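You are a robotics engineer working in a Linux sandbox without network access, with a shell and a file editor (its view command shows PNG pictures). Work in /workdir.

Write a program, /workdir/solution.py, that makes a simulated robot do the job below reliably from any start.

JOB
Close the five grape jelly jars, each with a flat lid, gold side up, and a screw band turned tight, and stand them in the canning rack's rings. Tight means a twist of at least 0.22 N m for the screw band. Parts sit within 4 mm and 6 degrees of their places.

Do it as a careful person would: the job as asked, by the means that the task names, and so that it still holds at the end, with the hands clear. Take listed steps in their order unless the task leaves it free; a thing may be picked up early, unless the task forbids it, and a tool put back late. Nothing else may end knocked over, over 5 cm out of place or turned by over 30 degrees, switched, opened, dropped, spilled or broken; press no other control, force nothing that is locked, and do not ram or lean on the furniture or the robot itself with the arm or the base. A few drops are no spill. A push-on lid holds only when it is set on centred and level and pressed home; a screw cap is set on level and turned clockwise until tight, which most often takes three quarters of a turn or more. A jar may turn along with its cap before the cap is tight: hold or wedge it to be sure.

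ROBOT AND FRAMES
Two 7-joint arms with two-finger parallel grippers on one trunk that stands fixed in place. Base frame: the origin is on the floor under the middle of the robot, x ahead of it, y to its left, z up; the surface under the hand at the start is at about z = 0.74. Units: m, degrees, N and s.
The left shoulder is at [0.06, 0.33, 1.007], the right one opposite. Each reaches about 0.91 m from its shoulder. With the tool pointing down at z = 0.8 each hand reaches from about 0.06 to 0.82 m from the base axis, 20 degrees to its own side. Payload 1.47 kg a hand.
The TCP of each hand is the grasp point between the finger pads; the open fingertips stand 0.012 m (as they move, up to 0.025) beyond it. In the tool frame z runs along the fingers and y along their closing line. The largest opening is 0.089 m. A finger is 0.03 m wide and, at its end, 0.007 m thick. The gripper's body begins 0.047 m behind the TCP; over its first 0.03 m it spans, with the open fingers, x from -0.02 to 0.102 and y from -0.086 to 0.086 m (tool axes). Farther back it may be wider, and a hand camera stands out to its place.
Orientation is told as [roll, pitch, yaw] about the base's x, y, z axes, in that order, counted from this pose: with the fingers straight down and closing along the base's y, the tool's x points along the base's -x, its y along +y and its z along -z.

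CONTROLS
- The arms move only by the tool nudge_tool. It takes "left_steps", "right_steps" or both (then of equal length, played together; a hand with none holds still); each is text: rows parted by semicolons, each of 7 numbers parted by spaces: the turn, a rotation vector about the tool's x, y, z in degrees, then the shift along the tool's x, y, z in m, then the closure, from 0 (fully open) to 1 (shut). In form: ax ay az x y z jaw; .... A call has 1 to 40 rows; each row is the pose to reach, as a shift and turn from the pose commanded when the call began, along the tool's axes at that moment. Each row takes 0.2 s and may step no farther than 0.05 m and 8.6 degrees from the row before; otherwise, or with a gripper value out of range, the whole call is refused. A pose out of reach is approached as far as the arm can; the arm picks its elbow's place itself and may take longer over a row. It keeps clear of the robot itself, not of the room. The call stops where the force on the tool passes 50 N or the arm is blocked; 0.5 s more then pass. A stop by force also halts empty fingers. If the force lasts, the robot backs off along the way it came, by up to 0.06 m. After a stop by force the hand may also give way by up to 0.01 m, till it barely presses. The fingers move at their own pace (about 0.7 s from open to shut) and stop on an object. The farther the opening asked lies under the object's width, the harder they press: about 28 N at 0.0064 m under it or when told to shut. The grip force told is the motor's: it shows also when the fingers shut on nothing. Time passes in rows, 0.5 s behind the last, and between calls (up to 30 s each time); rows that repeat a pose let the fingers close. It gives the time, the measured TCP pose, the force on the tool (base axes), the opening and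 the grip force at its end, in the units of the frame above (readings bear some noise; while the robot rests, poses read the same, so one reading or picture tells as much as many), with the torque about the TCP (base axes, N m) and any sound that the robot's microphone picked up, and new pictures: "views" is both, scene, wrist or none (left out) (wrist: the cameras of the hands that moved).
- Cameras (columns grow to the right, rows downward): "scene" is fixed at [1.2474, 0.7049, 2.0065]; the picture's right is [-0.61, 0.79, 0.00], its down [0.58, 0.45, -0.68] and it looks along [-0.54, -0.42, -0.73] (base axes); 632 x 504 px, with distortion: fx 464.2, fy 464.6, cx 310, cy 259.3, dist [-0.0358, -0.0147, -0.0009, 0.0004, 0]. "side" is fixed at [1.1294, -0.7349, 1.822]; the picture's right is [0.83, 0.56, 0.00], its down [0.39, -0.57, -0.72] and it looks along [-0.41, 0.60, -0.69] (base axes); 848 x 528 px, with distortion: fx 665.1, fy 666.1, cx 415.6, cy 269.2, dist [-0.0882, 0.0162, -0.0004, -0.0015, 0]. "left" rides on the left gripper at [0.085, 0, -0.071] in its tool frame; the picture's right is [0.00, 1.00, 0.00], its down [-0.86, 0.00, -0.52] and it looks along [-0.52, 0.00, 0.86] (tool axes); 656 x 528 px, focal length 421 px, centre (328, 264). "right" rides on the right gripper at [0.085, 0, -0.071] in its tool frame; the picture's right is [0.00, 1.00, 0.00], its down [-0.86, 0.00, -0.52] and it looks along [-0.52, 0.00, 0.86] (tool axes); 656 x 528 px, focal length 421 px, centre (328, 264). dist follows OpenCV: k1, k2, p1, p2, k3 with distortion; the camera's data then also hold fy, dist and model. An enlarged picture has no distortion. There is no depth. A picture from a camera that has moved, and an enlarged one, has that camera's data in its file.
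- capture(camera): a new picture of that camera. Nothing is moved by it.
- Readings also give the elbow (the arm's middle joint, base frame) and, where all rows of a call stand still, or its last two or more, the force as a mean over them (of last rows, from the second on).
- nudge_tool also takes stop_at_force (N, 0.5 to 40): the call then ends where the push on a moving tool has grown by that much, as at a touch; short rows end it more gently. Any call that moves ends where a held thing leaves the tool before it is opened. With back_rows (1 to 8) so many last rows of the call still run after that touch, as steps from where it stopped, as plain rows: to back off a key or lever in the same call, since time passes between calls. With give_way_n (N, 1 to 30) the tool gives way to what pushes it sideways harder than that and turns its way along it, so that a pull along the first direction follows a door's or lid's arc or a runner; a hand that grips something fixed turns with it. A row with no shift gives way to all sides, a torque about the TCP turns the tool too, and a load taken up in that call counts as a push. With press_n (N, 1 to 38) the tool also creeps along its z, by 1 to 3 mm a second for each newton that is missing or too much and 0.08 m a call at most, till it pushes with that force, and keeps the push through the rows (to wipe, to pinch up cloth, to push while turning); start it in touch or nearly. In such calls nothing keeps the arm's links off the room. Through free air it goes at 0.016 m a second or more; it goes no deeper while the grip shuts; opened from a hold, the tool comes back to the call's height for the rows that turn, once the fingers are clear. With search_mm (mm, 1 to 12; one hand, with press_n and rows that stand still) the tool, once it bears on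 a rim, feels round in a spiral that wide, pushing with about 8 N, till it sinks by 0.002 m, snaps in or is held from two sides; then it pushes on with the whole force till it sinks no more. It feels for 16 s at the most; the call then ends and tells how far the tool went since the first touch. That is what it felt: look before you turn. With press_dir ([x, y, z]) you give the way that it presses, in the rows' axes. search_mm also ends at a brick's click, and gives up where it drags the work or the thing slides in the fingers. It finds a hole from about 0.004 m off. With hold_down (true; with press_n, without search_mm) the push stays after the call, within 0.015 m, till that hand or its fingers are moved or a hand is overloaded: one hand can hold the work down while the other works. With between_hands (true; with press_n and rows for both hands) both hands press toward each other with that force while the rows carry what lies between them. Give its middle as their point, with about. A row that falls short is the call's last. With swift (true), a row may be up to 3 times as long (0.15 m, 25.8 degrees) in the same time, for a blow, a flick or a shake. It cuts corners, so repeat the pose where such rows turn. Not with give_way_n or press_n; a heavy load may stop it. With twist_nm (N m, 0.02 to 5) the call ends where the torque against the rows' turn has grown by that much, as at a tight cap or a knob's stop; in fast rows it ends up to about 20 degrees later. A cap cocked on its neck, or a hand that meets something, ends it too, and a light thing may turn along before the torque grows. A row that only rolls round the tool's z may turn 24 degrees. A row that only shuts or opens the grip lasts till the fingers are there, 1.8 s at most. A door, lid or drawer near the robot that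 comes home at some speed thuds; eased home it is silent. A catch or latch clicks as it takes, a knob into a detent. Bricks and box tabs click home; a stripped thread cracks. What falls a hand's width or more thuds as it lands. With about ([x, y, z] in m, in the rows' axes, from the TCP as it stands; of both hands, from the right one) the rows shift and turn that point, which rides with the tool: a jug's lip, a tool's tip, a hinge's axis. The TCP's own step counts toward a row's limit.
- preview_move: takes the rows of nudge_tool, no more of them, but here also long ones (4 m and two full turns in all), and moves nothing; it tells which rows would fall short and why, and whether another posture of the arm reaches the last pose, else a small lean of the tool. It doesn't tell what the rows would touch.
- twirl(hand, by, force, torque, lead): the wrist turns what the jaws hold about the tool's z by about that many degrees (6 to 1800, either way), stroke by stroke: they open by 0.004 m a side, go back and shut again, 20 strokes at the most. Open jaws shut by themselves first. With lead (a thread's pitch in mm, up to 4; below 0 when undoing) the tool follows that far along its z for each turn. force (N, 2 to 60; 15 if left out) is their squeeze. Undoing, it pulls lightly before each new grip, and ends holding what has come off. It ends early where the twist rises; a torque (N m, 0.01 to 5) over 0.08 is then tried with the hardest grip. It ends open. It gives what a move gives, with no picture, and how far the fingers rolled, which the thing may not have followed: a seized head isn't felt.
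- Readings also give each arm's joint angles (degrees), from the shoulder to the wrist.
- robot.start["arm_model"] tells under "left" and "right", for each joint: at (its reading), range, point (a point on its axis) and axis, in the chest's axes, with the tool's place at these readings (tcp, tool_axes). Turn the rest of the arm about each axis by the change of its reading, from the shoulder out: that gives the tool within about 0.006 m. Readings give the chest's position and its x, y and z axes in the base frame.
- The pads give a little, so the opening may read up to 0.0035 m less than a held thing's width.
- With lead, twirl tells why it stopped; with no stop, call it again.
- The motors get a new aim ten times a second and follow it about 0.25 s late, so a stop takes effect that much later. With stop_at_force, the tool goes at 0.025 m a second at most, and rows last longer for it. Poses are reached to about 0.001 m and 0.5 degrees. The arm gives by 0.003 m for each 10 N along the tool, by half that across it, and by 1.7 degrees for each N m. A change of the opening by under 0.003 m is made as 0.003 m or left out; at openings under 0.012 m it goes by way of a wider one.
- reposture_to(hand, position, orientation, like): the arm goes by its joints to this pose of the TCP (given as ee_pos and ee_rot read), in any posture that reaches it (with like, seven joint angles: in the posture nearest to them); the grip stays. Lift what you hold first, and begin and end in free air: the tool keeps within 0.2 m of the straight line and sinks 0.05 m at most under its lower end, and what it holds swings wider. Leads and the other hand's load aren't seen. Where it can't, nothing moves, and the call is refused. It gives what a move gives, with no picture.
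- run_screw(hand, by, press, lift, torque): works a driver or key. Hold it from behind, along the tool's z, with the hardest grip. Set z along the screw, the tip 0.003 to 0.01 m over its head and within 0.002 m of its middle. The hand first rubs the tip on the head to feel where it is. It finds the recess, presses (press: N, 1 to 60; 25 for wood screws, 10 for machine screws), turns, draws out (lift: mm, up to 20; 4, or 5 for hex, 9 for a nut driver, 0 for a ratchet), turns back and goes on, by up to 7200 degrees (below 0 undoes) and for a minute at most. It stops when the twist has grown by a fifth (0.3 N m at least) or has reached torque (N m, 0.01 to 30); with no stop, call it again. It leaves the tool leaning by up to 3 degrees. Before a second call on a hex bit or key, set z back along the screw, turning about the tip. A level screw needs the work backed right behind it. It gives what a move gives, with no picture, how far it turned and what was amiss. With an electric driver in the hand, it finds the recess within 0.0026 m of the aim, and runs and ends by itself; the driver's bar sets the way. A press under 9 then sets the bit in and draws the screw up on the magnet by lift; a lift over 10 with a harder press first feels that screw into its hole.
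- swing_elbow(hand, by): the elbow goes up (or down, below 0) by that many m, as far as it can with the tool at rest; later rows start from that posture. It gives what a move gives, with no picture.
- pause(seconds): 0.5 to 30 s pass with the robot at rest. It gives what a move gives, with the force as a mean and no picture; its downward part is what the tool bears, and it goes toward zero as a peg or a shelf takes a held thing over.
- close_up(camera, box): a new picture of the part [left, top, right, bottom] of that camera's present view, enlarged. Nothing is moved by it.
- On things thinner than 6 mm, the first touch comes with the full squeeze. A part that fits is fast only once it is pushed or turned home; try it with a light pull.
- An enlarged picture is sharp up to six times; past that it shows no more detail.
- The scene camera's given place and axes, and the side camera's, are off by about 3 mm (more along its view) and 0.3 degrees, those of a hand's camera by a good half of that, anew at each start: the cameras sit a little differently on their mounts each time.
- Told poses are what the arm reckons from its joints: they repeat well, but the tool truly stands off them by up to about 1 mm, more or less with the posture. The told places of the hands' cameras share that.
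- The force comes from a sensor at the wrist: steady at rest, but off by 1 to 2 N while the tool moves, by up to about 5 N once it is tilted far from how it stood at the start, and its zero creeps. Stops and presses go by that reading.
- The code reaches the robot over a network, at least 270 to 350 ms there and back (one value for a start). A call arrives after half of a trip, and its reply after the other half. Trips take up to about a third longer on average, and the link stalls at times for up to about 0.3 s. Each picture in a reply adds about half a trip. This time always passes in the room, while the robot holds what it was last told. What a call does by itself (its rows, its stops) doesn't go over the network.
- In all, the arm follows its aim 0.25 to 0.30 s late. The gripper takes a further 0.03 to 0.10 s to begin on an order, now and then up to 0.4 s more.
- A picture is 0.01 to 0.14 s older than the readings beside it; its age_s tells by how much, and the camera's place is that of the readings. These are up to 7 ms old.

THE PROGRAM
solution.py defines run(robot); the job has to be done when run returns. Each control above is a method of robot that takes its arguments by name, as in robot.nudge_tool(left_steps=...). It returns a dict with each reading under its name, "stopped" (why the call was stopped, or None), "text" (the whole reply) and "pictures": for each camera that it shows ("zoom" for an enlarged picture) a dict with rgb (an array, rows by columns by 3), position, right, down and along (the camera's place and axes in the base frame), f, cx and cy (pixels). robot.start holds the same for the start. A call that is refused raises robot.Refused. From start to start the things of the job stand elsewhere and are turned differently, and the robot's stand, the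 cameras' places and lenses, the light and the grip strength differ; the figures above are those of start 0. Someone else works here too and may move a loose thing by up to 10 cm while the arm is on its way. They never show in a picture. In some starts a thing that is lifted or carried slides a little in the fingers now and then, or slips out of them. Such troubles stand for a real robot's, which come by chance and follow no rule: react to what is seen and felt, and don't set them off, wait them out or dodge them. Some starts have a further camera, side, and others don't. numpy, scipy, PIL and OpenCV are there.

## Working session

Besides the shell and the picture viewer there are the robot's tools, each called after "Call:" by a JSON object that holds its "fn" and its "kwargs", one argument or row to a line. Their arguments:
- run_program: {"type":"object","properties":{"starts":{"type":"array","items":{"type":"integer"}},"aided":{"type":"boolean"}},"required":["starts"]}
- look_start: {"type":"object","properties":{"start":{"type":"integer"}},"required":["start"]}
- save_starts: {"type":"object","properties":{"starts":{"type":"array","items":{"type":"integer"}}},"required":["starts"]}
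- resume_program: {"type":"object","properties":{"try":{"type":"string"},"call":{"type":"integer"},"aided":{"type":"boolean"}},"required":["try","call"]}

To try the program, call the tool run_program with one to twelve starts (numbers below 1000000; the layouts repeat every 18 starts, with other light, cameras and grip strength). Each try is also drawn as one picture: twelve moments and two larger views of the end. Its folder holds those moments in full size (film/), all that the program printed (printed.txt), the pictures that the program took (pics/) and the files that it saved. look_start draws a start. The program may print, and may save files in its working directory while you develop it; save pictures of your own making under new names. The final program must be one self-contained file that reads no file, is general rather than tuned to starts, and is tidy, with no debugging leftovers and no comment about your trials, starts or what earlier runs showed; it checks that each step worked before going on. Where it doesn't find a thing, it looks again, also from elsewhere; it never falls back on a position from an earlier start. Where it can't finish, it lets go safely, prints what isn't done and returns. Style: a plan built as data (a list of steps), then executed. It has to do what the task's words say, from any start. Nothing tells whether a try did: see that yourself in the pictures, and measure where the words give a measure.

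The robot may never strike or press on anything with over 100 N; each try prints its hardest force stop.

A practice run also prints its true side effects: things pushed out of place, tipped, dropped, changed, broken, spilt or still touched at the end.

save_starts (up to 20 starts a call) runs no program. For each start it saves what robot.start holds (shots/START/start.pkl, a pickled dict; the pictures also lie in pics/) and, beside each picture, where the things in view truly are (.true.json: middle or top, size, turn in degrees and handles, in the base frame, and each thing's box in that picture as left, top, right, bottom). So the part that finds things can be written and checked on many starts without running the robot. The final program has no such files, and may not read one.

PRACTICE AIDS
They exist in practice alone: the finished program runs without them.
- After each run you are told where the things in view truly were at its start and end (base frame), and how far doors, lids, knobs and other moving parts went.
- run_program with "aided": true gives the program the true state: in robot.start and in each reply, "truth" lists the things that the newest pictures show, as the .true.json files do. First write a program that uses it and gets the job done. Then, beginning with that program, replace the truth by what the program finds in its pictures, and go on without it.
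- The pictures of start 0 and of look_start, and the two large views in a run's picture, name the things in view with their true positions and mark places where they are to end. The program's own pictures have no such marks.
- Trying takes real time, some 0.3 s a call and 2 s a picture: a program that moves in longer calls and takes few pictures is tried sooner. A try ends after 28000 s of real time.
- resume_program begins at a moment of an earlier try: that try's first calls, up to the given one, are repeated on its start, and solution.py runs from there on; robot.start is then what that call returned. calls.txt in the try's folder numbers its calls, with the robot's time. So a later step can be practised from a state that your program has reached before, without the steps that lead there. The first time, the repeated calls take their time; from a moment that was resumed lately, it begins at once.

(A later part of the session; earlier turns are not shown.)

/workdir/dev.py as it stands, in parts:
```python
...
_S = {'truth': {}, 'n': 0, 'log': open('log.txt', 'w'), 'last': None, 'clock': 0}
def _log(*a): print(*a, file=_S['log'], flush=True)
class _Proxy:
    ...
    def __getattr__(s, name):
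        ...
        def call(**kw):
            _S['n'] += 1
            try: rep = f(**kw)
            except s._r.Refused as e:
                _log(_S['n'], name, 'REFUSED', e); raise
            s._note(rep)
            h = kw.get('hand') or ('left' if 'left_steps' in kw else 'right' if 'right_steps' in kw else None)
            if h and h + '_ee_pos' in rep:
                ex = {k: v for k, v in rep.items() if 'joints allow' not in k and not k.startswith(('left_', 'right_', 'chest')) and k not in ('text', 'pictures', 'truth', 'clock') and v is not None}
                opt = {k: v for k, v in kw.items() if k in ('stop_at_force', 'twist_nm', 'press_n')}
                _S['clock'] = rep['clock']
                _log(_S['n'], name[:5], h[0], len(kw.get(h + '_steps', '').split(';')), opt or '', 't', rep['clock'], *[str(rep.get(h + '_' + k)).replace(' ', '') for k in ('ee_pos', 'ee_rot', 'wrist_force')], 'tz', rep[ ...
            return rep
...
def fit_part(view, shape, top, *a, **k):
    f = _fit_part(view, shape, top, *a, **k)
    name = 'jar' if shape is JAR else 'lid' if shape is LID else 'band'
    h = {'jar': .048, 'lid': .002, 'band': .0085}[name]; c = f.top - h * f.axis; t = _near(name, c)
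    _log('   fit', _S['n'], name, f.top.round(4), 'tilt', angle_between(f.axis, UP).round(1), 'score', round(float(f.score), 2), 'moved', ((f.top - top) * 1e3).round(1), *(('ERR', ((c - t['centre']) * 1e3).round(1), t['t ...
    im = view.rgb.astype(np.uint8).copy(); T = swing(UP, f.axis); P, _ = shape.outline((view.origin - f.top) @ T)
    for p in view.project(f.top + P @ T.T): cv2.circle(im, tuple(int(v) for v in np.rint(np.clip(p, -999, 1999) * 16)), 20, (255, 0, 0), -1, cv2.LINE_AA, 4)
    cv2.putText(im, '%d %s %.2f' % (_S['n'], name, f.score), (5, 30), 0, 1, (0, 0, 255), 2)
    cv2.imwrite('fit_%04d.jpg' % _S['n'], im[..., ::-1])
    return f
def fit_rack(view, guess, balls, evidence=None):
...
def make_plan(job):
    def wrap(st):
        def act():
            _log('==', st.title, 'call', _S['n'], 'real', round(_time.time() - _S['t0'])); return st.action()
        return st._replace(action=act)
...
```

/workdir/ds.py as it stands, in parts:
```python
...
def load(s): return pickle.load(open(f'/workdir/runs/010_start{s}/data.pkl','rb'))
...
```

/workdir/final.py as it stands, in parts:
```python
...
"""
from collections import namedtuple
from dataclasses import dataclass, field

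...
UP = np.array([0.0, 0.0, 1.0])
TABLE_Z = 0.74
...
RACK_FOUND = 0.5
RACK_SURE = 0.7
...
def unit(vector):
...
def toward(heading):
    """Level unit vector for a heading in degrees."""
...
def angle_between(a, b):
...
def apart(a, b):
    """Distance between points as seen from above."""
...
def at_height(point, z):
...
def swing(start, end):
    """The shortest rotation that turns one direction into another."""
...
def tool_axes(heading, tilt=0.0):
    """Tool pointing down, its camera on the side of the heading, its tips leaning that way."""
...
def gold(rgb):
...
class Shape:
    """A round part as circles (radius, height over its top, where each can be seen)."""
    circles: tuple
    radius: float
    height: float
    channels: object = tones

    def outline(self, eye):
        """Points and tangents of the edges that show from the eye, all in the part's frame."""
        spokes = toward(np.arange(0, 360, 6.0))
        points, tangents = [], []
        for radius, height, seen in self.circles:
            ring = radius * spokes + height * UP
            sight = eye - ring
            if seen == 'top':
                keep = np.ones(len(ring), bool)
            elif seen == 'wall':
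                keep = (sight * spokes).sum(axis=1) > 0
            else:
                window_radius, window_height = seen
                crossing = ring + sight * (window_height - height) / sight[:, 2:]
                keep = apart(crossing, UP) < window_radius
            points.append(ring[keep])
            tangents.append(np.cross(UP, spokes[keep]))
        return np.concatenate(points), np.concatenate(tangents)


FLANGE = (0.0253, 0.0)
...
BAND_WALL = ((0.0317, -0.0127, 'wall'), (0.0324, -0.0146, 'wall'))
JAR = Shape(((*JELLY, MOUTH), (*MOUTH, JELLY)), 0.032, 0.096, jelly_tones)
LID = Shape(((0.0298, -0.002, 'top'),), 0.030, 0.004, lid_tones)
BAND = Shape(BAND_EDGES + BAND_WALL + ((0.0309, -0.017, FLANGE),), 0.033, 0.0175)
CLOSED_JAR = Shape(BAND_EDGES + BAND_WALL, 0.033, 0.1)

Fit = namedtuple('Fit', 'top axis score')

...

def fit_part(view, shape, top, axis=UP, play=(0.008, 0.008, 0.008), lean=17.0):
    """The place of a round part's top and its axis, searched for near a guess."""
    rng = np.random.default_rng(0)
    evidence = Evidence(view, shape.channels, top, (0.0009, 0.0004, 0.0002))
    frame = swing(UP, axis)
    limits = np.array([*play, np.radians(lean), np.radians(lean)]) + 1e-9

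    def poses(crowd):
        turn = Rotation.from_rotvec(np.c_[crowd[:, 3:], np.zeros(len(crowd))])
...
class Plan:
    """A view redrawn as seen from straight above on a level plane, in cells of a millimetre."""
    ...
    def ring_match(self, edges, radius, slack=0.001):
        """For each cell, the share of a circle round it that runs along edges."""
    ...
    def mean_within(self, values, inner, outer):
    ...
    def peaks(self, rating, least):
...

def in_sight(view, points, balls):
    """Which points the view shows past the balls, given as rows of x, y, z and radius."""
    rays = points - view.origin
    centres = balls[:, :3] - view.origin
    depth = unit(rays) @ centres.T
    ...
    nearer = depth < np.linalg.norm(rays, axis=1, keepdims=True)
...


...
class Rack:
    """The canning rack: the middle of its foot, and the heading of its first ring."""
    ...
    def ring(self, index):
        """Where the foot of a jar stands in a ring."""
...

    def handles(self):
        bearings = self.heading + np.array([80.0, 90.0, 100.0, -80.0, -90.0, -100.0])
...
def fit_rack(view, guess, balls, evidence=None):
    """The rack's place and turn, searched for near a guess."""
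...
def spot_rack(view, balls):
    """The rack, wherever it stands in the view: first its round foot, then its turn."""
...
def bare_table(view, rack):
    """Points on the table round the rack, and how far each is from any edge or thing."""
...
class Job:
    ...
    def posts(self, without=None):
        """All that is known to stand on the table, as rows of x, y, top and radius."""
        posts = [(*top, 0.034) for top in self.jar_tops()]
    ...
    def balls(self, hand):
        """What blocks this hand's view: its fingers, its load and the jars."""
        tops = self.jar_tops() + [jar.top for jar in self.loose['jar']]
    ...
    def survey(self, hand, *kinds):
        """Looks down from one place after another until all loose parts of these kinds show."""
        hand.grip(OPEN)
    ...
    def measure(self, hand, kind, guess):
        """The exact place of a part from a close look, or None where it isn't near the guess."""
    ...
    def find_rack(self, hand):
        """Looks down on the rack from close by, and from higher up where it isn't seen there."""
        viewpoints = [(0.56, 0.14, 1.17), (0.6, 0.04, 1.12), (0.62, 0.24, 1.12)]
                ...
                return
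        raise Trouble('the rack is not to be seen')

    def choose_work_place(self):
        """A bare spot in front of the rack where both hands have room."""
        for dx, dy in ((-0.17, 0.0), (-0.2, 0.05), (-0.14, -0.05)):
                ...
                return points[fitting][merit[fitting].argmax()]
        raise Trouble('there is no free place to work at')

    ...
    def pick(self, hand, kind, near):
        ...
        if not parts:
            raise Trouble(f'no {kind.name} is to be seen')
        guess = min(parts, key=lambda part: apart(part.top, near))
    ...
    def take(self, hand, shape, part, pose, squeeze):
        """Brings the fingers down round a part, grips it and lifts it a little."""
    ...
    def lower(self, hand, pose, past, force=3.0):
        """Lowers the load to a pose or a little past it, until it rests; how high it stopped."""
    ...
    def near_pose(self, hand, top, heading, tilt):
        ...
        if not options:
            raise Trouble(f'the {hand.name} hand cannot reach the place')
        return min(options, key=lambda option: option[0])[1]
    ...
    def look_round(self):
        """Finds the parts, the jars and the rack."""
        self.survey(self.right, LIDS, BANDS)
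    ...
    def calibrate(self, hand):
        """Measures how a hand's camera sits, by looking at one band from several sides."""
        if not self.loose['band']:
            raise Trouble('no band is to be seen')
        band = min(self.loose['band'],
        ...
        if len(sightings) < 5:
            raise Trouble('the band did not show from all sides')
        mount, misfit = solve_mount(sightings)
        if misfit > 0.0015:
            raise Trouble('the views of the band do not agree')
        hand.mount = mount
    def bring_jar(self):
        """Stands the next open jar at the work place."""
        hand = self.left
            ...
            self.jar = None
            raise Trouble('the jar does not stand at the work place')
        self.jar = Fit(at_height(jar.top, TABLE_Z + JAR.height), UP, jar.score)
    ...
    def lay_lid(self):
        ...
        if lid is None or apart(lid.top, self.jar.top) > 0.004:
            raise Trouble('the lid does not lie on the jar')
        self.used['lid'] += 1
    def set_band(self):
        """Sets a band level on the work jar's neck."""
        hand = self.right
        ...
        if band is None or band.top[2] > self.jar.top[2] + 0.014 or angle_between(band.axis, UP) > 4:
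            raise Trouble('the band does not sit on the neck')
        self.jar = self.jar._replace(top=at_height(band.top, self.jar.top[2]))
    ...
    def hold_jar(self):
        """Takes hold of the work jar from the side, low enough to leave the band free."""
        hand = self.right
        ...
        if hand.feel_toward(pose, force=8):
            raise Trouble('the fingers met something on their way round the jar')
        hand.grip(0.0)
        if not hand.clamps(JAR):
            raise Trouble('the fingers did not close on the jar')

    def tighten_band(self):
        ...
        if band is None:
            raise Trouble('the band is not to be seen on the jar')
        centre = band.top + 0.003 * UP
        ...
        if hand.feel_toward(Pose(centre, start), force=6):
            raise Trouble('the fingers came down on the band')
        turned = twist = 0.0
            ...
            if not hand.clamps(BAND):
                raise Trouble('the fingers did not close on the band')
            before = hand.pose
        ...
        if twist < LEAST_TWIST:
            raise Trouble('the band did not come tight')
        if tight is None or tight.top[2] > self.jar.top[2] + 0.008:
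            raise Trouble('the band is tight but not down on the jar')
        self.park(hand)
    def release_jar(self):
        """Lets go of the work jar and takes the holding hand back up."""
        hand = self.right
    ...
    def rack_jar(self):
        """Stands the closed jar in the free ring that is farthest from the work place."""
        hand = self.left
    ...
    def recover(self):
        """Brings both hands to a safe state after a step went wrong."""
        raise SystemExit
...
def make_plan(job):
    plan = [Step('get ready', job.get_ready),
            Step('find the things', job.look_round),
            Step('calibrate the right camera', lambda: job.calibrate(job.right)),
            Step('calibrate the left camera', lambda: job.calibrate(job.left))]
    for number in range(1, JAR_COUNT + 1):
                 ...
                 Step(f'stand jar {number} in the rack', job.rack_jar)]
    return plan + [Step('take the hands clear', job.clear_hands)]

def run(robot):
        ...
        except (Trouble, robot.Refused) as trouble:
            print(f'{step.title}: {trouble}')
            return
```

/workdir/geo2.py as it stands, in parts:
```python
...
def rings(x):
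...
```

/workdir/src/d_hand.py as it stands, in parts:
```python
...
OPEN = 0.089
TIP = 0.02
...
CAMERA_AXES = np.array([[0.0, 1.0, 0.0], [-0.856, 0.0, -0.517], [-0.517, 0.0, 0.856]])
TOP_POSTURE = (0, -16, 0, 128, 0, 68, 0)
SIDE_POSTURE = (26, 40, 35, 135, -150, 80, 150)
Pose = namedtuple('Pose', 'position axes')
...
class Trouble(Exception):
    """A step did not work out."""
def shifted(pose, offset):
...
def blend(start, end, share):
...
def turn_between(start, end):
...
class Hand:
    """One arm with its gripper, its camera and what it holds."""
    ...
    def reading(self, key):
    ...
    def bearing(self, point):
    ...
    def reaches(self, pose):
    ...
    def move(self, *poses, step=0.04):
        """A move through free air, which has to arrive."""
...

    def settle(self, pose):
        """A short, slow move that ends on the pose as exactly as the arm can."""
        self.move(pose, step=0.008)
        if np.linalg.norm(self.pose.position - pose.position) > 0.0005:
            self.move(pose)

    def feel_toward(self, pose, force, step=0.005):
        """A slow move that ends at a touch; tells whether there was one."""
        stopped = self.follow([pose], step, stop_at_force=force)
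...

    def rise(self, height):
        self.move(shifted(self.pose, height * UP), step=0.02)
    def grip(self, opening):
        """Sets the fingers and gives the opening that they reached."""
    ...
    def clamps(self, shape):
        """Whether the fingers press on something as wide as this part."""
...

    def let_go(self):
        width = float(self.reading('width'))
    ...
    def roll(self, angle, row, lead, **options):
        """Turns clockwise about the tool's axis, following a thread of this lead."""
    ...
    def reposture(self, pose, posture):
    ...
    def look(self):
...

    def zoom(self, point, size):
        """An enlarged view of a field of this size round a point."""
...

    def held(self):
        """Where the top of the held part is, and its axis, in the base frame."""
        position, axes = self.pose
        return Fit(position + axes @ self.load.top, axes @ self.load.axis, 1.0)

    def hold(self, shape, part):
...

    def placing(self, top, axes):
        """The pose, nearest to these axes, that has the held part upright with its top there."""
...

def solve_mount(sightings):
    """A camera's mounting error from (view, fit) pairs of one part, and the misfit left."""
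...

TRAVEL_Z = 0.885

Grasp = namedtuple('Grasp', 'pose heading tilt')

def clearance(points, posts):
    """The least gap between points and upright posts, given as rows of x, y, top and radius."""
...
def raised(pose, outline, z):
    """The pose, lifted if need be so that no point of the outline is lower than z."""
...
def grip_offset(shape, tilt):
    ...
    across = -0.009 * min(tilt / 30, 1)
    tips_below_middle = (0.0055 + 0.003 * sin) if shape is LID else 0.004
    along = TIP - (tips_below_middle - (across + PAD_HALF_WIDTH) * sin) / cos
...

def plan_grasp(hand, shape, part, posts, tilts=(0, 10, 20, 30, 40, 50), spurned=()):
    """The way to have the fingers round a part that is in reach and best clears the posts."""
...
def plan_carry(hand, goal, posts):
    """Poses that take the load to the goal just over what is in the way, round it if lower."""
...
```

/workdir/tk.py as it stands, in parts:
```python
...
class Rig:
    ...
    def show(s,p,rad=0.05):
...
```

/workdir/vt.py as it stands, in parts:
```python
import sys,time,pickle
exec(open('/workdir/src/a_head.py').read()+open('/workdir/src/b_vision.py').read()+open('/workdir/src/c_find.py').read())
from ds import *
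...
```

```bash
cd /workdir && python3 - <<'E'
p='src/b_vision.py'; s=open(p).read()
s+='''

def fit_as_expected(view, shape, guess, play=0.012):
    """Like fit_part, for a part whose height and axis are known."""
    return fit_part(view, shape, guess.top, guess.axis, (play, play, 0.003), lean=1.0)


def fit_freely(view, shape, guess, play=0.012, lean=17.0):
    """Like fit_part; a lid's single edge has to show clearly that it lies otherwise than guessed."""
    free = fit_part(view, shape, guess.top, guess.axis, (play, play, 0.012), lean)
    if shape is not LID:
        return free
    expected = fit_as_expected(view, shape, guess, play)
    return free if free.score > expected.score + 0.12 else expected
'''
s=s.replace("def fit_part(view, shape, top, axis=UP, play=(0.008, 0.008, 0.008), lean=17.0):","def fit_part(view, shape, top, axis, play, lean):")
s=s.replace('''    """A round part as circles (radius, height over its top, where each can be seen)."""
    circles: tuple
    radius: float
    height: float
''','''    """A round part as circles (radius, height over its top, where each can be seen)."""
    circles: tuple
    radius: float
    height: float
    least_score: float
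''')
s=s.replace("0.032, 0.096, jelly_tones)","0.032, 0.096, 0.52, jelly_tones)").replace("0.030, 0.004, lid_tones)","0.030, 0.004, 0.5, lid_tones)").replace("0.033, 0.0175)","0.033, 0.0175, 0.58)").replace("BAND_WALL, 0.033, 0.1)","BAND_WALL, 0.033, 0.1, 0.55)")
s=s.replace("Fit = namedtuple('Fit', 'top axis score')","Fit = namedtuple('Fit', 'top axis score', defaults=(UP, 0.0))")
open(p,'w').write(s)

p='src/c_find.py'; s=open(p).read()
s=s.replace('''def in_sight(''','''def spot_covered_jars(view):
    """Jars with a lid on, with or without a band."""
    plan = Plan(view, TABLE_Z + CLOSED_JAR.height + 0.003)
    edges = plan.edges()
    rating = np.maximum(plan.ring_match(edges, FLANGE[0]), plan.ring_match(edges, LID.radius))
    return plan.peaks(rating * (plan.mean_within(gold(plan.rgb), 0, 0.02) > 0.08), 0.42)


def in_sight(''')
open(p,'w').write(s)

p='src/a_head.py'; s=open(p).read()
s=s.replace("from dataclasses import dataclass, field","from dataclasses import dataclass").replace("import namedtuple","import Counter, namedtuple")
open(p,'w').write(s)

p='src/d_hand.py'; s=open(p).read()
old=s[s.index("    def settle(self, pose):"):s.index("    def feel_toward")]
s=s.replace(old,'''    def settle(self, pose):
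        """A short, slow move that ends over the pose as exactly as the arm can."""
        for _ in range(4):
            self.move(pose, step=0.008)
            if apart(self.pose.position, pose.position) < 0.0004:
                break

''')
old=s[s.index("    def placing(self, top, axes):"):s.index("def solve_mount")]
s=s.replace(old,'''    def placing(self, top, heading, axis=UP):
        """The pose with this heading that has the held part's top there, and its axis so."""
        axes = tool_axes(heading)
        axes = swing(axes @ self.load.axis, axis) @ axes
        return Pose(top - axes @ self.load.top, axes)


''')
s=s.replace("axes @ self.load.axis, 1.0)","axes @ self.load.axis)")
s=s.replace("(0.0055 + 0.003 * sin) if shape is LID","(0.0048 + 0.003 * sin) if shape is LID")
open(p,'w').write(s)
E
cat > src/e_job.py <<'E'


# ------------------------------------------------------------------------------- the workbench

JAR_COUNT = 5
LID_SEAT = 0.002
BAND_SEAT = 0.0105
TIGHT_SEAT = 0.004
NO_JAR, JAR_OPEN, LID_ON, LID_CENTRED, BAND_ON, BAND_TIGHT, RACKED = range(7)

Kind = namedtuple('Kind', 'name shape spot squeeze used_at viewpoints')
PART_VIEWPOINTS = ((0.54, -0.14), (0.56, 0.0), (0.5, -0.28), (0.66, -0.12), (0.46, 0.1))
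JAR_VIEWPOINTS = ((0.58, 0.43), (0.52, 0.3), (0.68, 0.52), (0.48, 0.55), (0.5, 0.1))
JARS = Kind('jar', JAR, spot_jars, 0.0, JAR_OPEN, JAR_VIEWPOINTS)
LIDS = Kind('lid', LID, spot_lids, 0.056, LID_ON, PART_VIEWPOINTS)
BANDS = Kind('band', BAND, spot_bands, 0.0, BAND_ON, PART_VIEWPOINTS)


class Bench:
    """What is known about the table, and the ways to look at things on it and to handle them."""

    def __init__(self, robot):
        self.left, self.right = Hand(robot, 'left'), Hand(robot, 'right')
        self.loose = {JARS: [], LIDS: [], BANDS: []}
        self.homes = {}
        self.spurned = []
        self.rack = None
        self.filled = []
        self.place = None
        self.jar = None
        self.stage = NO_JAR

    def jar_tops(self):
        """The tops of the jars in the rack and of the jar at work."""
        tops = [self.rack.ring(index) + CLOSED_JAR.height * UP for index in self.filled]
        return tops + ([self.jar.top + BAND_SEAT * UP] if self.jar else [])

    def posts(self, without=None):
        """All that is known to stand on the table, as rows of x, y, top and radius."""
        posts = [(*top, 0.034) for top in self.jar_tops()]
        for kind, parts in self.loose.items():
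            posts += [(*(part.top + 0.003 * UP), kind.shape.radius + 0.001) for part in parts]
        if without is not None:
            posts = [post for post in posts if apart(post, without) > 0.025]
        if self.rack:
            posts += [(*(self.rack.centre + 0.033 * UP), Rack.RADIUS + 0.001)]
            posts += [(*point, 0.012) for point in self.rack.handles()]
        return np.array(posts).reshape(-1, 4)

    def balls(self, hand):
        """What blocks this hand's view: its fingers, its load and the jars."""
        tops = self.jar_tops() + [jar.top for jar in self.loose[JARS]]
        jars = [(*(top - depth * UP), 0.036) for top in tops for depth in (0.015, 0.045, 0.075)]
        return np.r_[hand.balls(), np.reshape(jars, (-1, 4))]

    # Finding and measuring

    def survey(self, hand, *kinds):
        """Looks down from one place after another until all loose parts of these kinds show."""
        found = {kind: [] for kind in kinds}
        in_the_way = np.reshape([(*top, 0.02) for top in self.jar_tops()], (-1, 4))
        for x, y in kinds[0].viewpoints:
            view = hand.look_down(x, y, 1.17)
            for kind, parts in found.items():
                for part in kind.spot(view):
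                    beyond = part.top + 0.03 * unit(part.top - view.origin)
                    if (in_sight(view, beyond[None], in_the_way)[0]
                            and all(apart(part.top, other.top) > 0.04 for other in parts)):
                        parts.append(part)
            if all(len(parts) + len(self.filled) + (self.stage >= kind.used_at) >= JAR_COUNT
                   for kind, parts in found.items()):
                break
        self.loose.update(found)

    def find_rack(self, hand):
        """Looks down on the rack from close by, and from higher up where it isn't seen there."""
        viewpoints = [(0.56, 0.14, 1.17), (0.6, 0.04, 1.12), (0.62, 0.24, 1.12)]
        if self.rack:
            viewpoints.insert(0, (*(self.rack.centre[:2] - [0.06, 0]), 0.99))
        for viewpoint in viewpoints:
            view = hand.look_down(*viewpoint)
            rack = fit_rack(view, self.rack, self.balls(hand)) if self.rack else None
            if rack is None or rack.score < RACK_SURE:
                rack = spot_rack(view, self.balls(hand))
            if rack.score > RACK_FOUND:
                self.rack = rack.numbered_like(self.rack) if self.rack else rack
                return
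        raise Trouble('the rack is not to be seen')

    def choose_work_place(self):
        """A bare spot in front of the rack where both hands have room."""
        for offset in ((-0.17, 0.0), (-0.2, 0.05), (-0.14, -0.05)):
            view = self.left.look_down(*(self.rack.centre[:2] + offset), 1.08)
            points, room = bare_table(view, self.rack)
            points, room = points[::4, ::4].reshape(-1, 3), room[::4, ::4].ravel()
            posts = self.posts()
            needed = np.where(posts[:, 2] > 0.82, 0.09, 0.05) + posts[:, 3]
            spare = (apart(points[:, None], posts) - needed).min(axis=1)
            fitting = ((room > 0.042) & (spare > -0.012) & (points[:, 0] < self.rack.centre[0])
                       & (apart(points, self.right.shoulder) < 0.69))
            merit = (np.minimum(room, 0.06) + np.minimum(spare, 0.01)
                     - 0.1 * np.abs(points[:, 0] - 0.46) - 0.05 * np.abs(points[:, 1] - 0.12))
            if fitting.any():
                return points[fitting][merit[fitting].argmax()]
        raise Trouble('there is no free place to work at')

    def see_on_jar(self, hand, shape, seat, lean=17.0):
        """The place of a part that should lie this far over the work jar's rim, or None."""
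        return hand.measure(shape, Fit(self.jar.top + seat * UP), lean)

    def note_jar(self, point):
        self.jar = Fit(at_height(point, self.jar.top[2]))

    # Taking and setting down

    def pick(self, hand, kind, near):
        """Takes the loose part of this kind that lies nearest to a point; tells the grasp."""
        parts = self.loose[kind]
        if not parts:
            raise Trouble(f'no {kind.name} is to be seen')
        guess = min(parts, key=lambda part: apart(part.top, near))
        grasp = self.fetch(hand, kind.shape, guess, kind.squeeze)
        parts[:] = [other for other in parts if other is not guess]
        return grasp

    def fetch(self, hand, shape, guess, squeeze=0.0, tilts=GRASP_TILTS):
        """Looks closely at a part, grips it and lifts it a little; tells the grasp."""
        posts = self.posts(without=guess.top)
        grasp = plan_grasp(hand, shape, guess, posts, tilts, self.spurned)
        hand.opening = OPEN
        hand.travel(Pose(guess.top + 0.06 * UP, grasp.pose.axes))
        part = hand.measure(shape, guess)
        if part is None:
            self.spurned.append(grasp.heading)
            raise Trouble('a part is not where it was seen')
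        if angle_between(part.axis, UP) < 3:
            part = part._replace(axis=UP)
        grasp = plan_grasp(hand, shape, part, posts, tilts, self.spurned)
        self.spurned.append(grasp.heading)
        hand.take(shape, part, grasp.pose, squeeze)
        self.homes[shape] = part
        return grasp

    def set_down(self, hand, part, heading):
        """Sets the load down so, with the hand in reach, clear of things and near a heading."""
        outline, posts = hand.outline(), self.posts(without=part.top)
        options = []
        for turn in range(-90, 91, 10):
            pose = hand.placing(part.top, hand.bearing(part.top) + turn, part.axis)
            if hand.reaches(pose):
                gap = clearance(pose.position + outline[:48] @ pose.axes.T, posts)
                swerve = abs(hand.bearing(part.top) + turn - heading) + abs(turn)
                options.append((0.003 * swerve - 100 * min(gap, 0.02), pose))
        if not options:
            raise Trouble(f'the {hand.name} hand cannot reach the place')
        pose = min(options, key=lambda option: option[0])[1]
        hand.carry(shifted(pose, 0.015 * UP), self.posts())
        if hand.lower(pose, past=0.01) is None:
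            raise Trouble('a part did not come to rest')
        hand.let_go()
        hand.rise(0.08)

    def line_up(self, hand, under, seat):
        """Measures the load and the work jar's top from one pose; the pose that stacks them."""
        heading = hand.bearing(self.jar.top) + 45
        guess = Fit(self.jar.top + seat * UP)
        axes = hand.placing(guess.top, heading).axes
        hand.carry(Pose(guess.top - axes @ PAST_THE_LOAD, axes), self.posts())
        hand.measure_load()
        below = fit_as_expected(hand.zoom(guess.top, 0.09), under, guess)
        if below.score < under.least_score:
            raise Trouble('the jar is not to be seen as it was left')
        self.note_jar(below.top)
        return hand.placing(at_height(below.top, guess.top[2] + hand.load.shape.height), heading)


# --------------------------------------------------------------------------------------- job

THREAD_LEAD = 0.006
TIGHT_TWIST = 0.45
LEAST_TWIST = 0.3
HOLD_HEADING = 12.0
STROKE = 104.0
TRIES = 5


class Job(Bench):
    """The steps of the job. Each ends with a check, and raises Trouble where that fails."""

    def get_ready(self):
        """Turns both hands so that their cameras look at the table from its far side."""
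        for hand in (self.left, self.right):
            hand.fly(Pose(np.array([0.45, 0.4 * hand.side, 1.08]), tool_axes(0.0, 10)))

    def look_round(self):
        """Finds the parts, the jars and the rack."""
        self.survey(self.right, LIDS, BANDS)
        self.right.park()
        self.survey(self.left, JARS)
        self.find_rack(self.left)
        self.left.park()

    def calibrate(self, hand):
        """Measures how a hand's camera sits, by looking at one band from several sides."""
        if self.spurned or not self.loose[BANDS]:
            self.look_round()
        if not self.loose[BANDS]:
            raise Trouble('no band is to be seen')
        self.spurned.append(0.0)
        shoulders = np.array([self.left.shoulder, self.right.shoulder])
        band = min(self.loose[BANDS], key=lambda part: apart(part.top, shoulders).max())
        sightings = []
        for turn, tilt, distance in ((-90, 10, 0.11), (-90, -10, 0.13), (0, 0, 0.1), (0, 25, 0.1),
                                     (90, -10, 0.13), (90, 10, 0.11)):
            axes = tool_axes(hand.bearing(band.top) + turn, tilt)
            hand.travel(Pose(band.top - distance * axes[:, 2], axes))
            view = hand.zoom(band.top, 0.1)
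            fit = fit_freely(view, BAND, band)
            if fit.score > BAND.least_score:
                sightings.append((view, fit))
                band = fit
        hand.park()
        if len(sightings) < 5:
            raise Trouble('the band did not show from all sides')
        mount, misfit = solve_mount(sightings)
        if misfit > 0.0015:
            raise Trouble('the views of the band do not agree')
        hand.mount = mount

    def bring_jar(self):
        """Stands the next open jar at the work place."""
        hand = self.left
        self.survey(hand, JARS)
        self.place = self.choose_work_place()
        grasp = self.pick(hand, JARS, self.place)
        rim = Fit(self.place + JAR.height * UP)
        self.set_down(hand, rim, grasp.heading)
        jar = hand.measure(JAR, rim)
        if jar is None or abs(jar.top[2] - rim.top[2]) > 0.006:
            raise Trouble('the jar does not stand at the work place')
        self.jar = Fit(at_height(jar.top, rim.top[2]))
        hand.park()

    def lay_lid(self):
        """Lays a lid on the work jar, from just over its rim."""
        hand = self.right
        self.survey(hand, LIDS, BANDS)
        self.pick(hand, LIDS, self.jar.top)
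        pose = self.line_up(hand, JAR, 0.0)
        hand.move(shifted(pose, 0.015 * UP), step=0.015)
        hand.settle(shifted(pose, 0.008 * UP))
        hand.lower(pose, past=-0.003)
        hand.let_go()
        hand.rise(0.06)
        lid = self.see_on_jar(hand, LID, LID_SEAT)
        if lid is None or apart(lid.top, self.jar.top) > 0.008:
            raise Trouble('the lid does not lie on the jar')

    def centre_lid(self):
        """Brings the lid flush with the neck, by closing the fingers on both from two sides."""
        hand = self.right
        for turn in (-45, 45):
            axes = tool_axes(hand.bearing(self.jar.top) + turn)
            pose = Pose(self.jar.top + (TIP - 0.006) * UP, axes)
            hand.opening = 0.082
            hand.travel(shifted(pose, 0.02 * UP))
            if hand.feel_toward(pose, force=6):
                raise Trouble('the fingers came down on the jar')
            hand.grip(LIDS.squeeze)
            if not hand.clamps(LID):
                raise Trouble('the fingers did not close on the lid')
            hand.let_go()
        hand.rise(0.05)
        lid = self.see_on_jar(hand, LID, LID_SEAT)
        if lid is None or apart(lid.top, self.jar.top) > 0.005:
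            raise Trouble('the lid does not lie on the jar')
        self.note_jar(lid.top)

    def set_band(self):
        """Sets a band level on the work jar's neck."""
        hand = self.right
        self.survey(hand, LIDS, BANDS)
        self.pick(hand, BANDS, self.jar.top)
        depth = BAND.height + LID_SEAT - BAND_SEAT
        for _ in range(4):
            pose = self.line_up(hand, LID, LID_SEAT)
            hand.move(shifted(pose, 0.015 * UP), step=0.015)
            hand.settle(shifted(pose, 0.004 * UP))
            height = hand.lower(shifted(pose, -depth * UP), past=0.002, force=5)
            if height is None or height < 0.004:
                break
            hand.move(shifted(hand.pose, 0.02 * UP), step=0.005)
        else:
            raise Trouble('the band does not go over the lid')
        hand.let_go()
        hand.rise(0.06)
        band = self.see_on_jar(hand, CLOSED_JAR, BAND_SEAT)
        if band is None or not self.seated(band):
            raise Trouble('the band does not sit on the neck')
        self.note_jar(band.top)

    def seated(self, band):
        return band.top[2] < self.jar.top[2] + BAND_SEAT + 0.004 and angle_between(band.axis, UP) < 4

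    def tighten_band(self):
        """Screws the band tight with the left hand while the right hand holds the jar."""
        hand = self.left
        self.hold_jar()
        hand.opening = 2 * BAND.radius + 0.011
        hand.travel(Pose(self.jar.top + 0.07 * UP, tool_axes(HOLD_HEADING)))
        band = self.see_on_jar(hand, CLOSED_JAR, 0.008)
        if band is None:
            raise Trouble('the band is not to be seen on the jar')
        twist = self.screw_down(hand, band)
        hand.rise(0.06)
        tight = self.see_on_jar(hand, CLOSED_JAR, TIGHT_SEAT)
        hand.park()
        self.release_jar()
        if twist < LEAST_TWIST:
            raise Trouble('the band did not come tight')
        if tight is None or tight.top[2] > self.jar.top[2] + TIGHT_SEAT + 0.004:
            raise Trouble('the band is tight but not down on the jar')

    def hold_jar(self):
        """Takes hold of the work jar from the side, low enough to leave the band free."""
        hand = self.right
        axes = tool_axes(HOLD_HEADING, 83)
        pose = Pose(self.jar.top - 0.041 * UP - 0.008 * axes[:, 2], axes)
        before = shifted(pose, -0.08 * axes[:, 2])
        hand.opening = OPEN
        hand.fly(Pose(np.array([0.45, -0.1, 1.0]), tool_axes(20.0)))
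        hand.reposture(shifted(before, [0, -0.08, 0.17]), SIDE_POSTURE)
        hand.move(before, step=0.03)
        self.see_on_jar(hand, CLOSED_JAR, BAND_SEAT)
        if hand.feel_toward(pose, force=8):
            raise Trouble('the fingers met something on their way round the jar')
        hand.grip(0.0)
        if not hand.clamps(JAR):
            raise Trouble('the fingers did not close on the jar')

    def screw_down(self, hand, band):
        """Turns the band stroke by stroke until it is tight; tells the twist that was reached."""
        start = Pose(band.top + 0.003 * UP, tool_axes(HOLD_HEADING + STROKE / 2))
        hand.move(shifted(start, 0.03 * UP), step=0.02)
        if hand.feel_toward(start, force=6):
            raise Trouble('the fingers came down on the band')
        turned = twist = 0.0
        while twist < 0.2 and turned < 900:
            hand.move(shifted(start, -min(turned / 360, 1.2) * THREAD_LEAD * UP))
            rest = hand.reading('torque')[2]
            hand.grip(0.0)
            if not hand.clamps(BAND):
                raise Trouble('the fingers did not close on the band')
            stopped = hand.roll(STROKE, 6.5, THREAD_LEAD, twist_nm=0.25)
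            turned += max(turn_between(start, hand.pose), 30)
            twist = hand.reading('torque')[2] - rest
            for _ in range(8 if stopped or twist > 0.15 else 0):
                if twist >= TIGHT_TWIST:
                    break
                hand.roll(2.0, 1.0, 0.0)
                twist = max(twist, hand.reading('torque')[2] - rest)
            hand.let_go()
        return twist

    def release_jar(self):
        """Lets go of the work jar and takes the holding hand back up."""
        hand = self.right
        hand.grip(OPEN)
        if hand.pose.position[2] < 0.9:
            back = shifted(hand.pose, -0.08 * hand.pose.axes[:, 2])
            hand.move(back, step=0.02)
            hand.move(shifted(back, [0, -0.08, 0.17]))
        hand.reposture(Pose(np.array([0.45, -0.15, 1.02]), tool_axes(20.0)), TOP_POSTURE)
        hand.park()

    def rack_jar(self):
        """Stands the closed jar in the free ring that is farthest from the work place."""
        hand = self.left
        self.find_rack(hand)
        free = [index for index in range(JAR_COUNT) if index not in self.filled]
        index = max(free, key=lambda k: apart(self.rack.ring(k), self.place))
        top = self.rack.ring(index) + CLOSED_JAR.height * UP
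        aim = plan_grasp(hand, CLOSED_JAR, Fit(top), self.posts(without=self.jar.top))
        self.fetch(hand, CLOSED_JAR, Fit(self.jar.top + TIGHT_SEAT * UP), tilts=[aim.tilt])
        over = hand.placing(top + (Rack.RING_HEIGHT + 0.012) * UP, aim.heading)
        hand.carry(over, self.posts(without=self.jar.top))
        for offset in ((0, 0, 0), *(0.0025 * toward(np.arange(0, 360, 90.0)))):
            rack = fit_rack(hand.look(), self.rack, self.balls(hand))
            if rack.score > RACK_SURE:
                self.rack = rack
            hand.measure_load()
            top = self.rack.ring(index) + CLOSED_JAR.height * UP
            pose = hand.placing(top + offset, aim.heading)
            hand.settle(shifted(pose, (Rack.RING_HEIGHT + 0.004) * UP))
            height = hand.lower(pose, past=0.008)
            if height is not None and height < 0.008:
                break
            hand.move(shifted(pose, (Rack.RING_HEIGHT + 0.012) * UP), step=0.005)
        else:
            raise Trouble('the jar does not go down into its ring')
        hand.let_go()
        hand.rise(0.06)
        jar = hand.measure(CLOSED_JAR, Fit(top))
        if jar is None or self.ring_of(jar) != index:
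            raise Trouble('the jar does not stand in its ring')
        self.filled.append(index)
        self.jar = None

    def ring_of(self, jar):
        """The ring in which a closed jar stands, or None."""
        for index in range(JAR_COUNT):
            miss = jar.top - self.rack.ring(index) - CLOSED_JAR.height * UP
            if np.linalg.norm(miss) < 0.007 and angle_between(jar.axis, UP) < 3:
                return index
        return None

    def clear_hands(self):
        for hand in (self.left, self.right):
            hand.grip(OPEN)
            hand.park()

    def recover(self):
        """Brings both hands to a safe state after a step went wrong."""
        raise SystemExit


Step = namedtuple('Step', 'title action jar stage', defaults=(None, None))


def make_plan(job):
    plan = [Step('get ready', job.get_ready),
            Step('find the things', job.look_round),
            Step('calibrate the right camera', lambda: job.calibrate(job.right)),
            Step('calibrate the left camera', lambda: job.calibrate(job.left))]
    for jar in range(1, JAR_COUNT + 1):
        plan += [Step(f'bring jar {jar} to the work place', job.bring_jar, jar, JAR_OPEN),
                 Step(f'lay a lid on jar {jar}', job.lay_lid, jar, LID_ON),
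                 Step(f'centre the lid of jar {jar}', job.centre_lid, jar, LID_CENTRED),
                 Step(f'set a band on jar {jar}', job.set_band, jar, BAND_ON),
                 Step(f'tighten the band of jar {jar}', job.tighten_band, jar, BAND_TIGHT),
                 Step(f'stand jar {jar} in the rack', job.rack_jar, jar, NO_JAR)]
    return plan + [Step('take the hands clear', job.clear_hands)]


def run(robot):
    job = Job(robot)
    for step in make_plan(job):
        job.spurned = []
        try:
            step.action()
            job.stage = step.stage or NO_JAR
        except (Trouble, robot.Refused) as trouble:
            print(f'{step.title}: {trouble}')
            return
E
python3 - <<'E'
p='/workdir/src/d_hand.py'; s=open(p).read()
s=s.replace('''    def rise(self, height):''','''    def lower(self, pose, past, force=3.0):
        """Lowers the load to a little past a pose; how far over it it came to rest, if it did."""
        if not self.feel_toward(shifted(pose, -past * UP), force, step=0.0015):
            return None
        return self.pose.position[2] - pose.position[2]

    def travel(self, goal):
        """Goes to a pose over the tops of the jars."""
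        start, outline = self.pose, self.outline()
        if apart(start.position, goal.position) < 0.015 and turn_between(start, goal) < 12:
            self.move(goal, step=0.02)
            return
        shares = np.linspace(0, 1, int(turn_between(start, goal) / 25) + 2)
        self.move(*(raised(blend(start, goal, share), outline, TRAVEL_Z) for share in shares), goal)

    def carry(self, goal, posts):
        self.move(*plan_carry(self, goal, posts), step=0.025)

    def fly(self, goal):
        """Takes the empty hand up and on to a high pose, with the arm in its usual posture."""
        if self.pose.position[2] < 0.96:
            self.rise(0.97 - self.pose.position[2])
        self.reposture(goal, TOP_POSTURE)

    def park(self):
        self.fly(Pose(np.array([0.42, 0.43 * self.side, 1.02]), tool_axes(0.0, 10)))

    def rise(self, height):''')
s=s.replace('''    def let_go(self):''','''    def take(self, shape, part, pose, squeeze):
        """Brings the fingers down round a part, grips it and lifts it a little."""
        self.opening = 2 * shape.radius + 0.014
        self.travel(raised(pose, self.outline(), part.top[2] + 0.012))
        self.feel_toward(pose, force=6)
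        if self.pose.position[2] - pose.position[2] > 0.004:
            raise Trouble('the fingers came down on something')
        self.grip(squeeze)
        if not self.clamps(shape):
            raise Trouble('the fingers did not close on the part')
        self.hold(shape, part)
        self.load = self.load._replace(top=self.load.top * [1, 0, 1])
        self.move(shifted(self.pose, 0.015 * UP), step=0.008)

    def let_go(self):''')
s=s.replace('''    def zoom(self, point, size):''','''    def look_down(self, x, y, z):
        """A view straight down, from the hand at this place."""
        if self.opening < OPEN:
            self.grip(OPEN)
        self.fly(Pose(np.array([x, y, z]), tool_axes(0.0, 31)))
        return self.look()

    def zoom(self, point, size):''')
s=s.replace('''    def held(self):''','''    def measure(self, shape, guess, lean=17.0):
        """The exact place of a part from a close look, or None where it isn't near the guess."""
        fit = fit_freely(self.zoom(guess.top, 0.1), shape, guess, lean=lean)
        return fit if fit.score >= shape.least_score else None

    def measure_load(self):
        """Sees how the held part lies in the fingers now."""
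        fit = self.measure(self.load.shape, self.held())
        if fit is not None:
            turned = angle_between(fit.axis, self.held().axis) > 1.2
            self.hold(self.load.shape, fit if turned else fit._replace(axis=self.held().axis))

    def held(self):''')
s=s.replace("TRAVEL_Z = 0.885\n\n","GRASP_TILTS = (0, 10, 20, 30, 40, 50)\n\n").replace("TOP_POSTURE = (0,","PAST_THE_LOAD = np.array([0.048, 0.0, 0.075])\nTRAVEL_Z = 0.885\nTOP_POSTURE = (0,")
s=s.replace("tilts=(0, 10, 20, 30, 40, 50), spurned=()","tilts=GRASP_TILTS, spurned=()")
open(p,'w').write(s)
p='/workdir/src/c_find.py'; s=open(p).read()
s=s.replace('''    def handles(self):''','''    def numbered_like(self, earlier):
        """This rack, or the earlier one's turn where the two differ only by whole rings."""
        turn = (self.heading - earlier.heading + 36) % 72 - 36
        return Rack(self.centre, earlier.heading + turn, self.score)

    def handles(self):''')
open(p,'w').write(s)
E
python3 - <<'E'
p='/workdir/dev.py'; s=open(p).read()
s=s.replace("try: rep = f(**kw)","t0 = _time.time()\n            try: rep = f(**kw); _S['tc'] = _S.get('tc', 0) + _time.time() - t0")
s=s.replace("'real', round(_time.time() - _S['t0'])); return","'real', round(_time.time() - _S['t0']), 'in calls', round(_S.get('tc', 0))); return")
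s=s.replace("_log('   fit', _S['n'], name,","_log('   fit' if a[-1:] != (1.0,) and k.get('lean') != 1.0 else '   lvl', _S['n'], name,")
s=s.replace("'fit_%04d.jpg' % _S['n'], im[..., ::-1])\n    return f","'fit_%04d%s.jpg' % (_S['n'], 'l' if k.get('lean') == 1.0 else ''), im[..., ::-1])\n    return f")
open(p,'w').write(s)
E
./build.sh dev; python3 -m pyflakes final.py 2>&1 | head
```

```text
1286 final.py
python3.13: No module named pyflakes
```

Call:
{"fn": "run_program", "kwargs": {
  "starts": [0],
  "aided": true
}}

```text
start 0: the program ran to its end; ended at 1473 s after 689 calls; force stops 0; side effects: none; picture: runs/017_start0/film.png
truly, at the start (base frame, m): canning rack middle [0.669, 0.177, 0.771], turned -92.0 degrees; grape jelly jar middle [0.499, 0.5, 0.796], turned 160.0 degrees; flat lid middle [0.67, -0.005, 0.758], turned -90.0 degrees; grape jelly jar middle [0.59, 0.371, 0.796], turned 11.0 degrees; flat lid middle [0.67, -0.095, 0.758], turned -90.0 degrees; grape jelly jar middle [0.61, 0.47, 0.796], turned -90.0 degrees; flat lid middle [0.67, -0.185, 0.758], turned -90.0 degrees; grape jelly jar middle [0.729, 0.579, 0.796], turned -150.0 degrees; flat lid middle [0.751, -0.05, 0.758], turned -90.0 degrees; grape jelly jar middle [0.688, 0.39, 0.796], turned -98.0 degrees; flat lid middle [0.751, -0.14, 0.758], turned -90.0 degrees; screw band middle [0.508, -0.005, 0.757], turned -90.0 degrees; screw band middle [0.508, -0.095, 0.757], turned -90.0 degrees; screw band middle [0.508, -0.185, 0.757], turned -90.0 degrees; screw band middle [0.588, -0.05, 0.757], turned -90.0 degrees; screw band middle [0.588, -0.18, 0.757], turned 177.0 degrees
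truly, at the end (base frame, m): canning rack middle [0.669, 0.177, 0.771], turned -92.0 degrees; grape jelly jar middle [0.608, 0.223, 0.793], turned 128.0 degrees; flat lid middle [0.745, 0.176, 0.841], turned -45.0 degrees; grape jelly jar middle [0.745, 0.175, 0.793], turned -27.0 degrees; flat lid middle [0.691, 0.247, 0.841], turned -58.0 degrees; grape jelly jar middle [0.69, 0.107, 0.793], turned 165.0 degrees; flat lid middle [0.608, 0.223, 0.841], turned 7.0 degrees; grape jelly jar middle [0.607, 0.137, 0.793], turned 141.0 degrees; flat lid middle [0.69, 0.107, 0.841], turned -93.0 degrees; grape jelly jar middle [0.691, 0.248, 0.793], turned -162.0 degrees; flat lid middle [0.607, 0.137, 0.841], turned -35.0 degrees; screw band middle [0.745, 0.175, 0.836], turned 66.0 degrees; screw band middle [0.69, 0.107, 0.836], turned -113.0 degrees; screw band middle [0.608, 0.223, 0.836], turned -3.0 degrees; screw band middle [0.691, 0.248, 0.836], turned -63.0 degrees; screw band middle [0.607, 0.137, 0.836], turned -133.0 degrees
calls 689 clock 1472.3 real 3204
```

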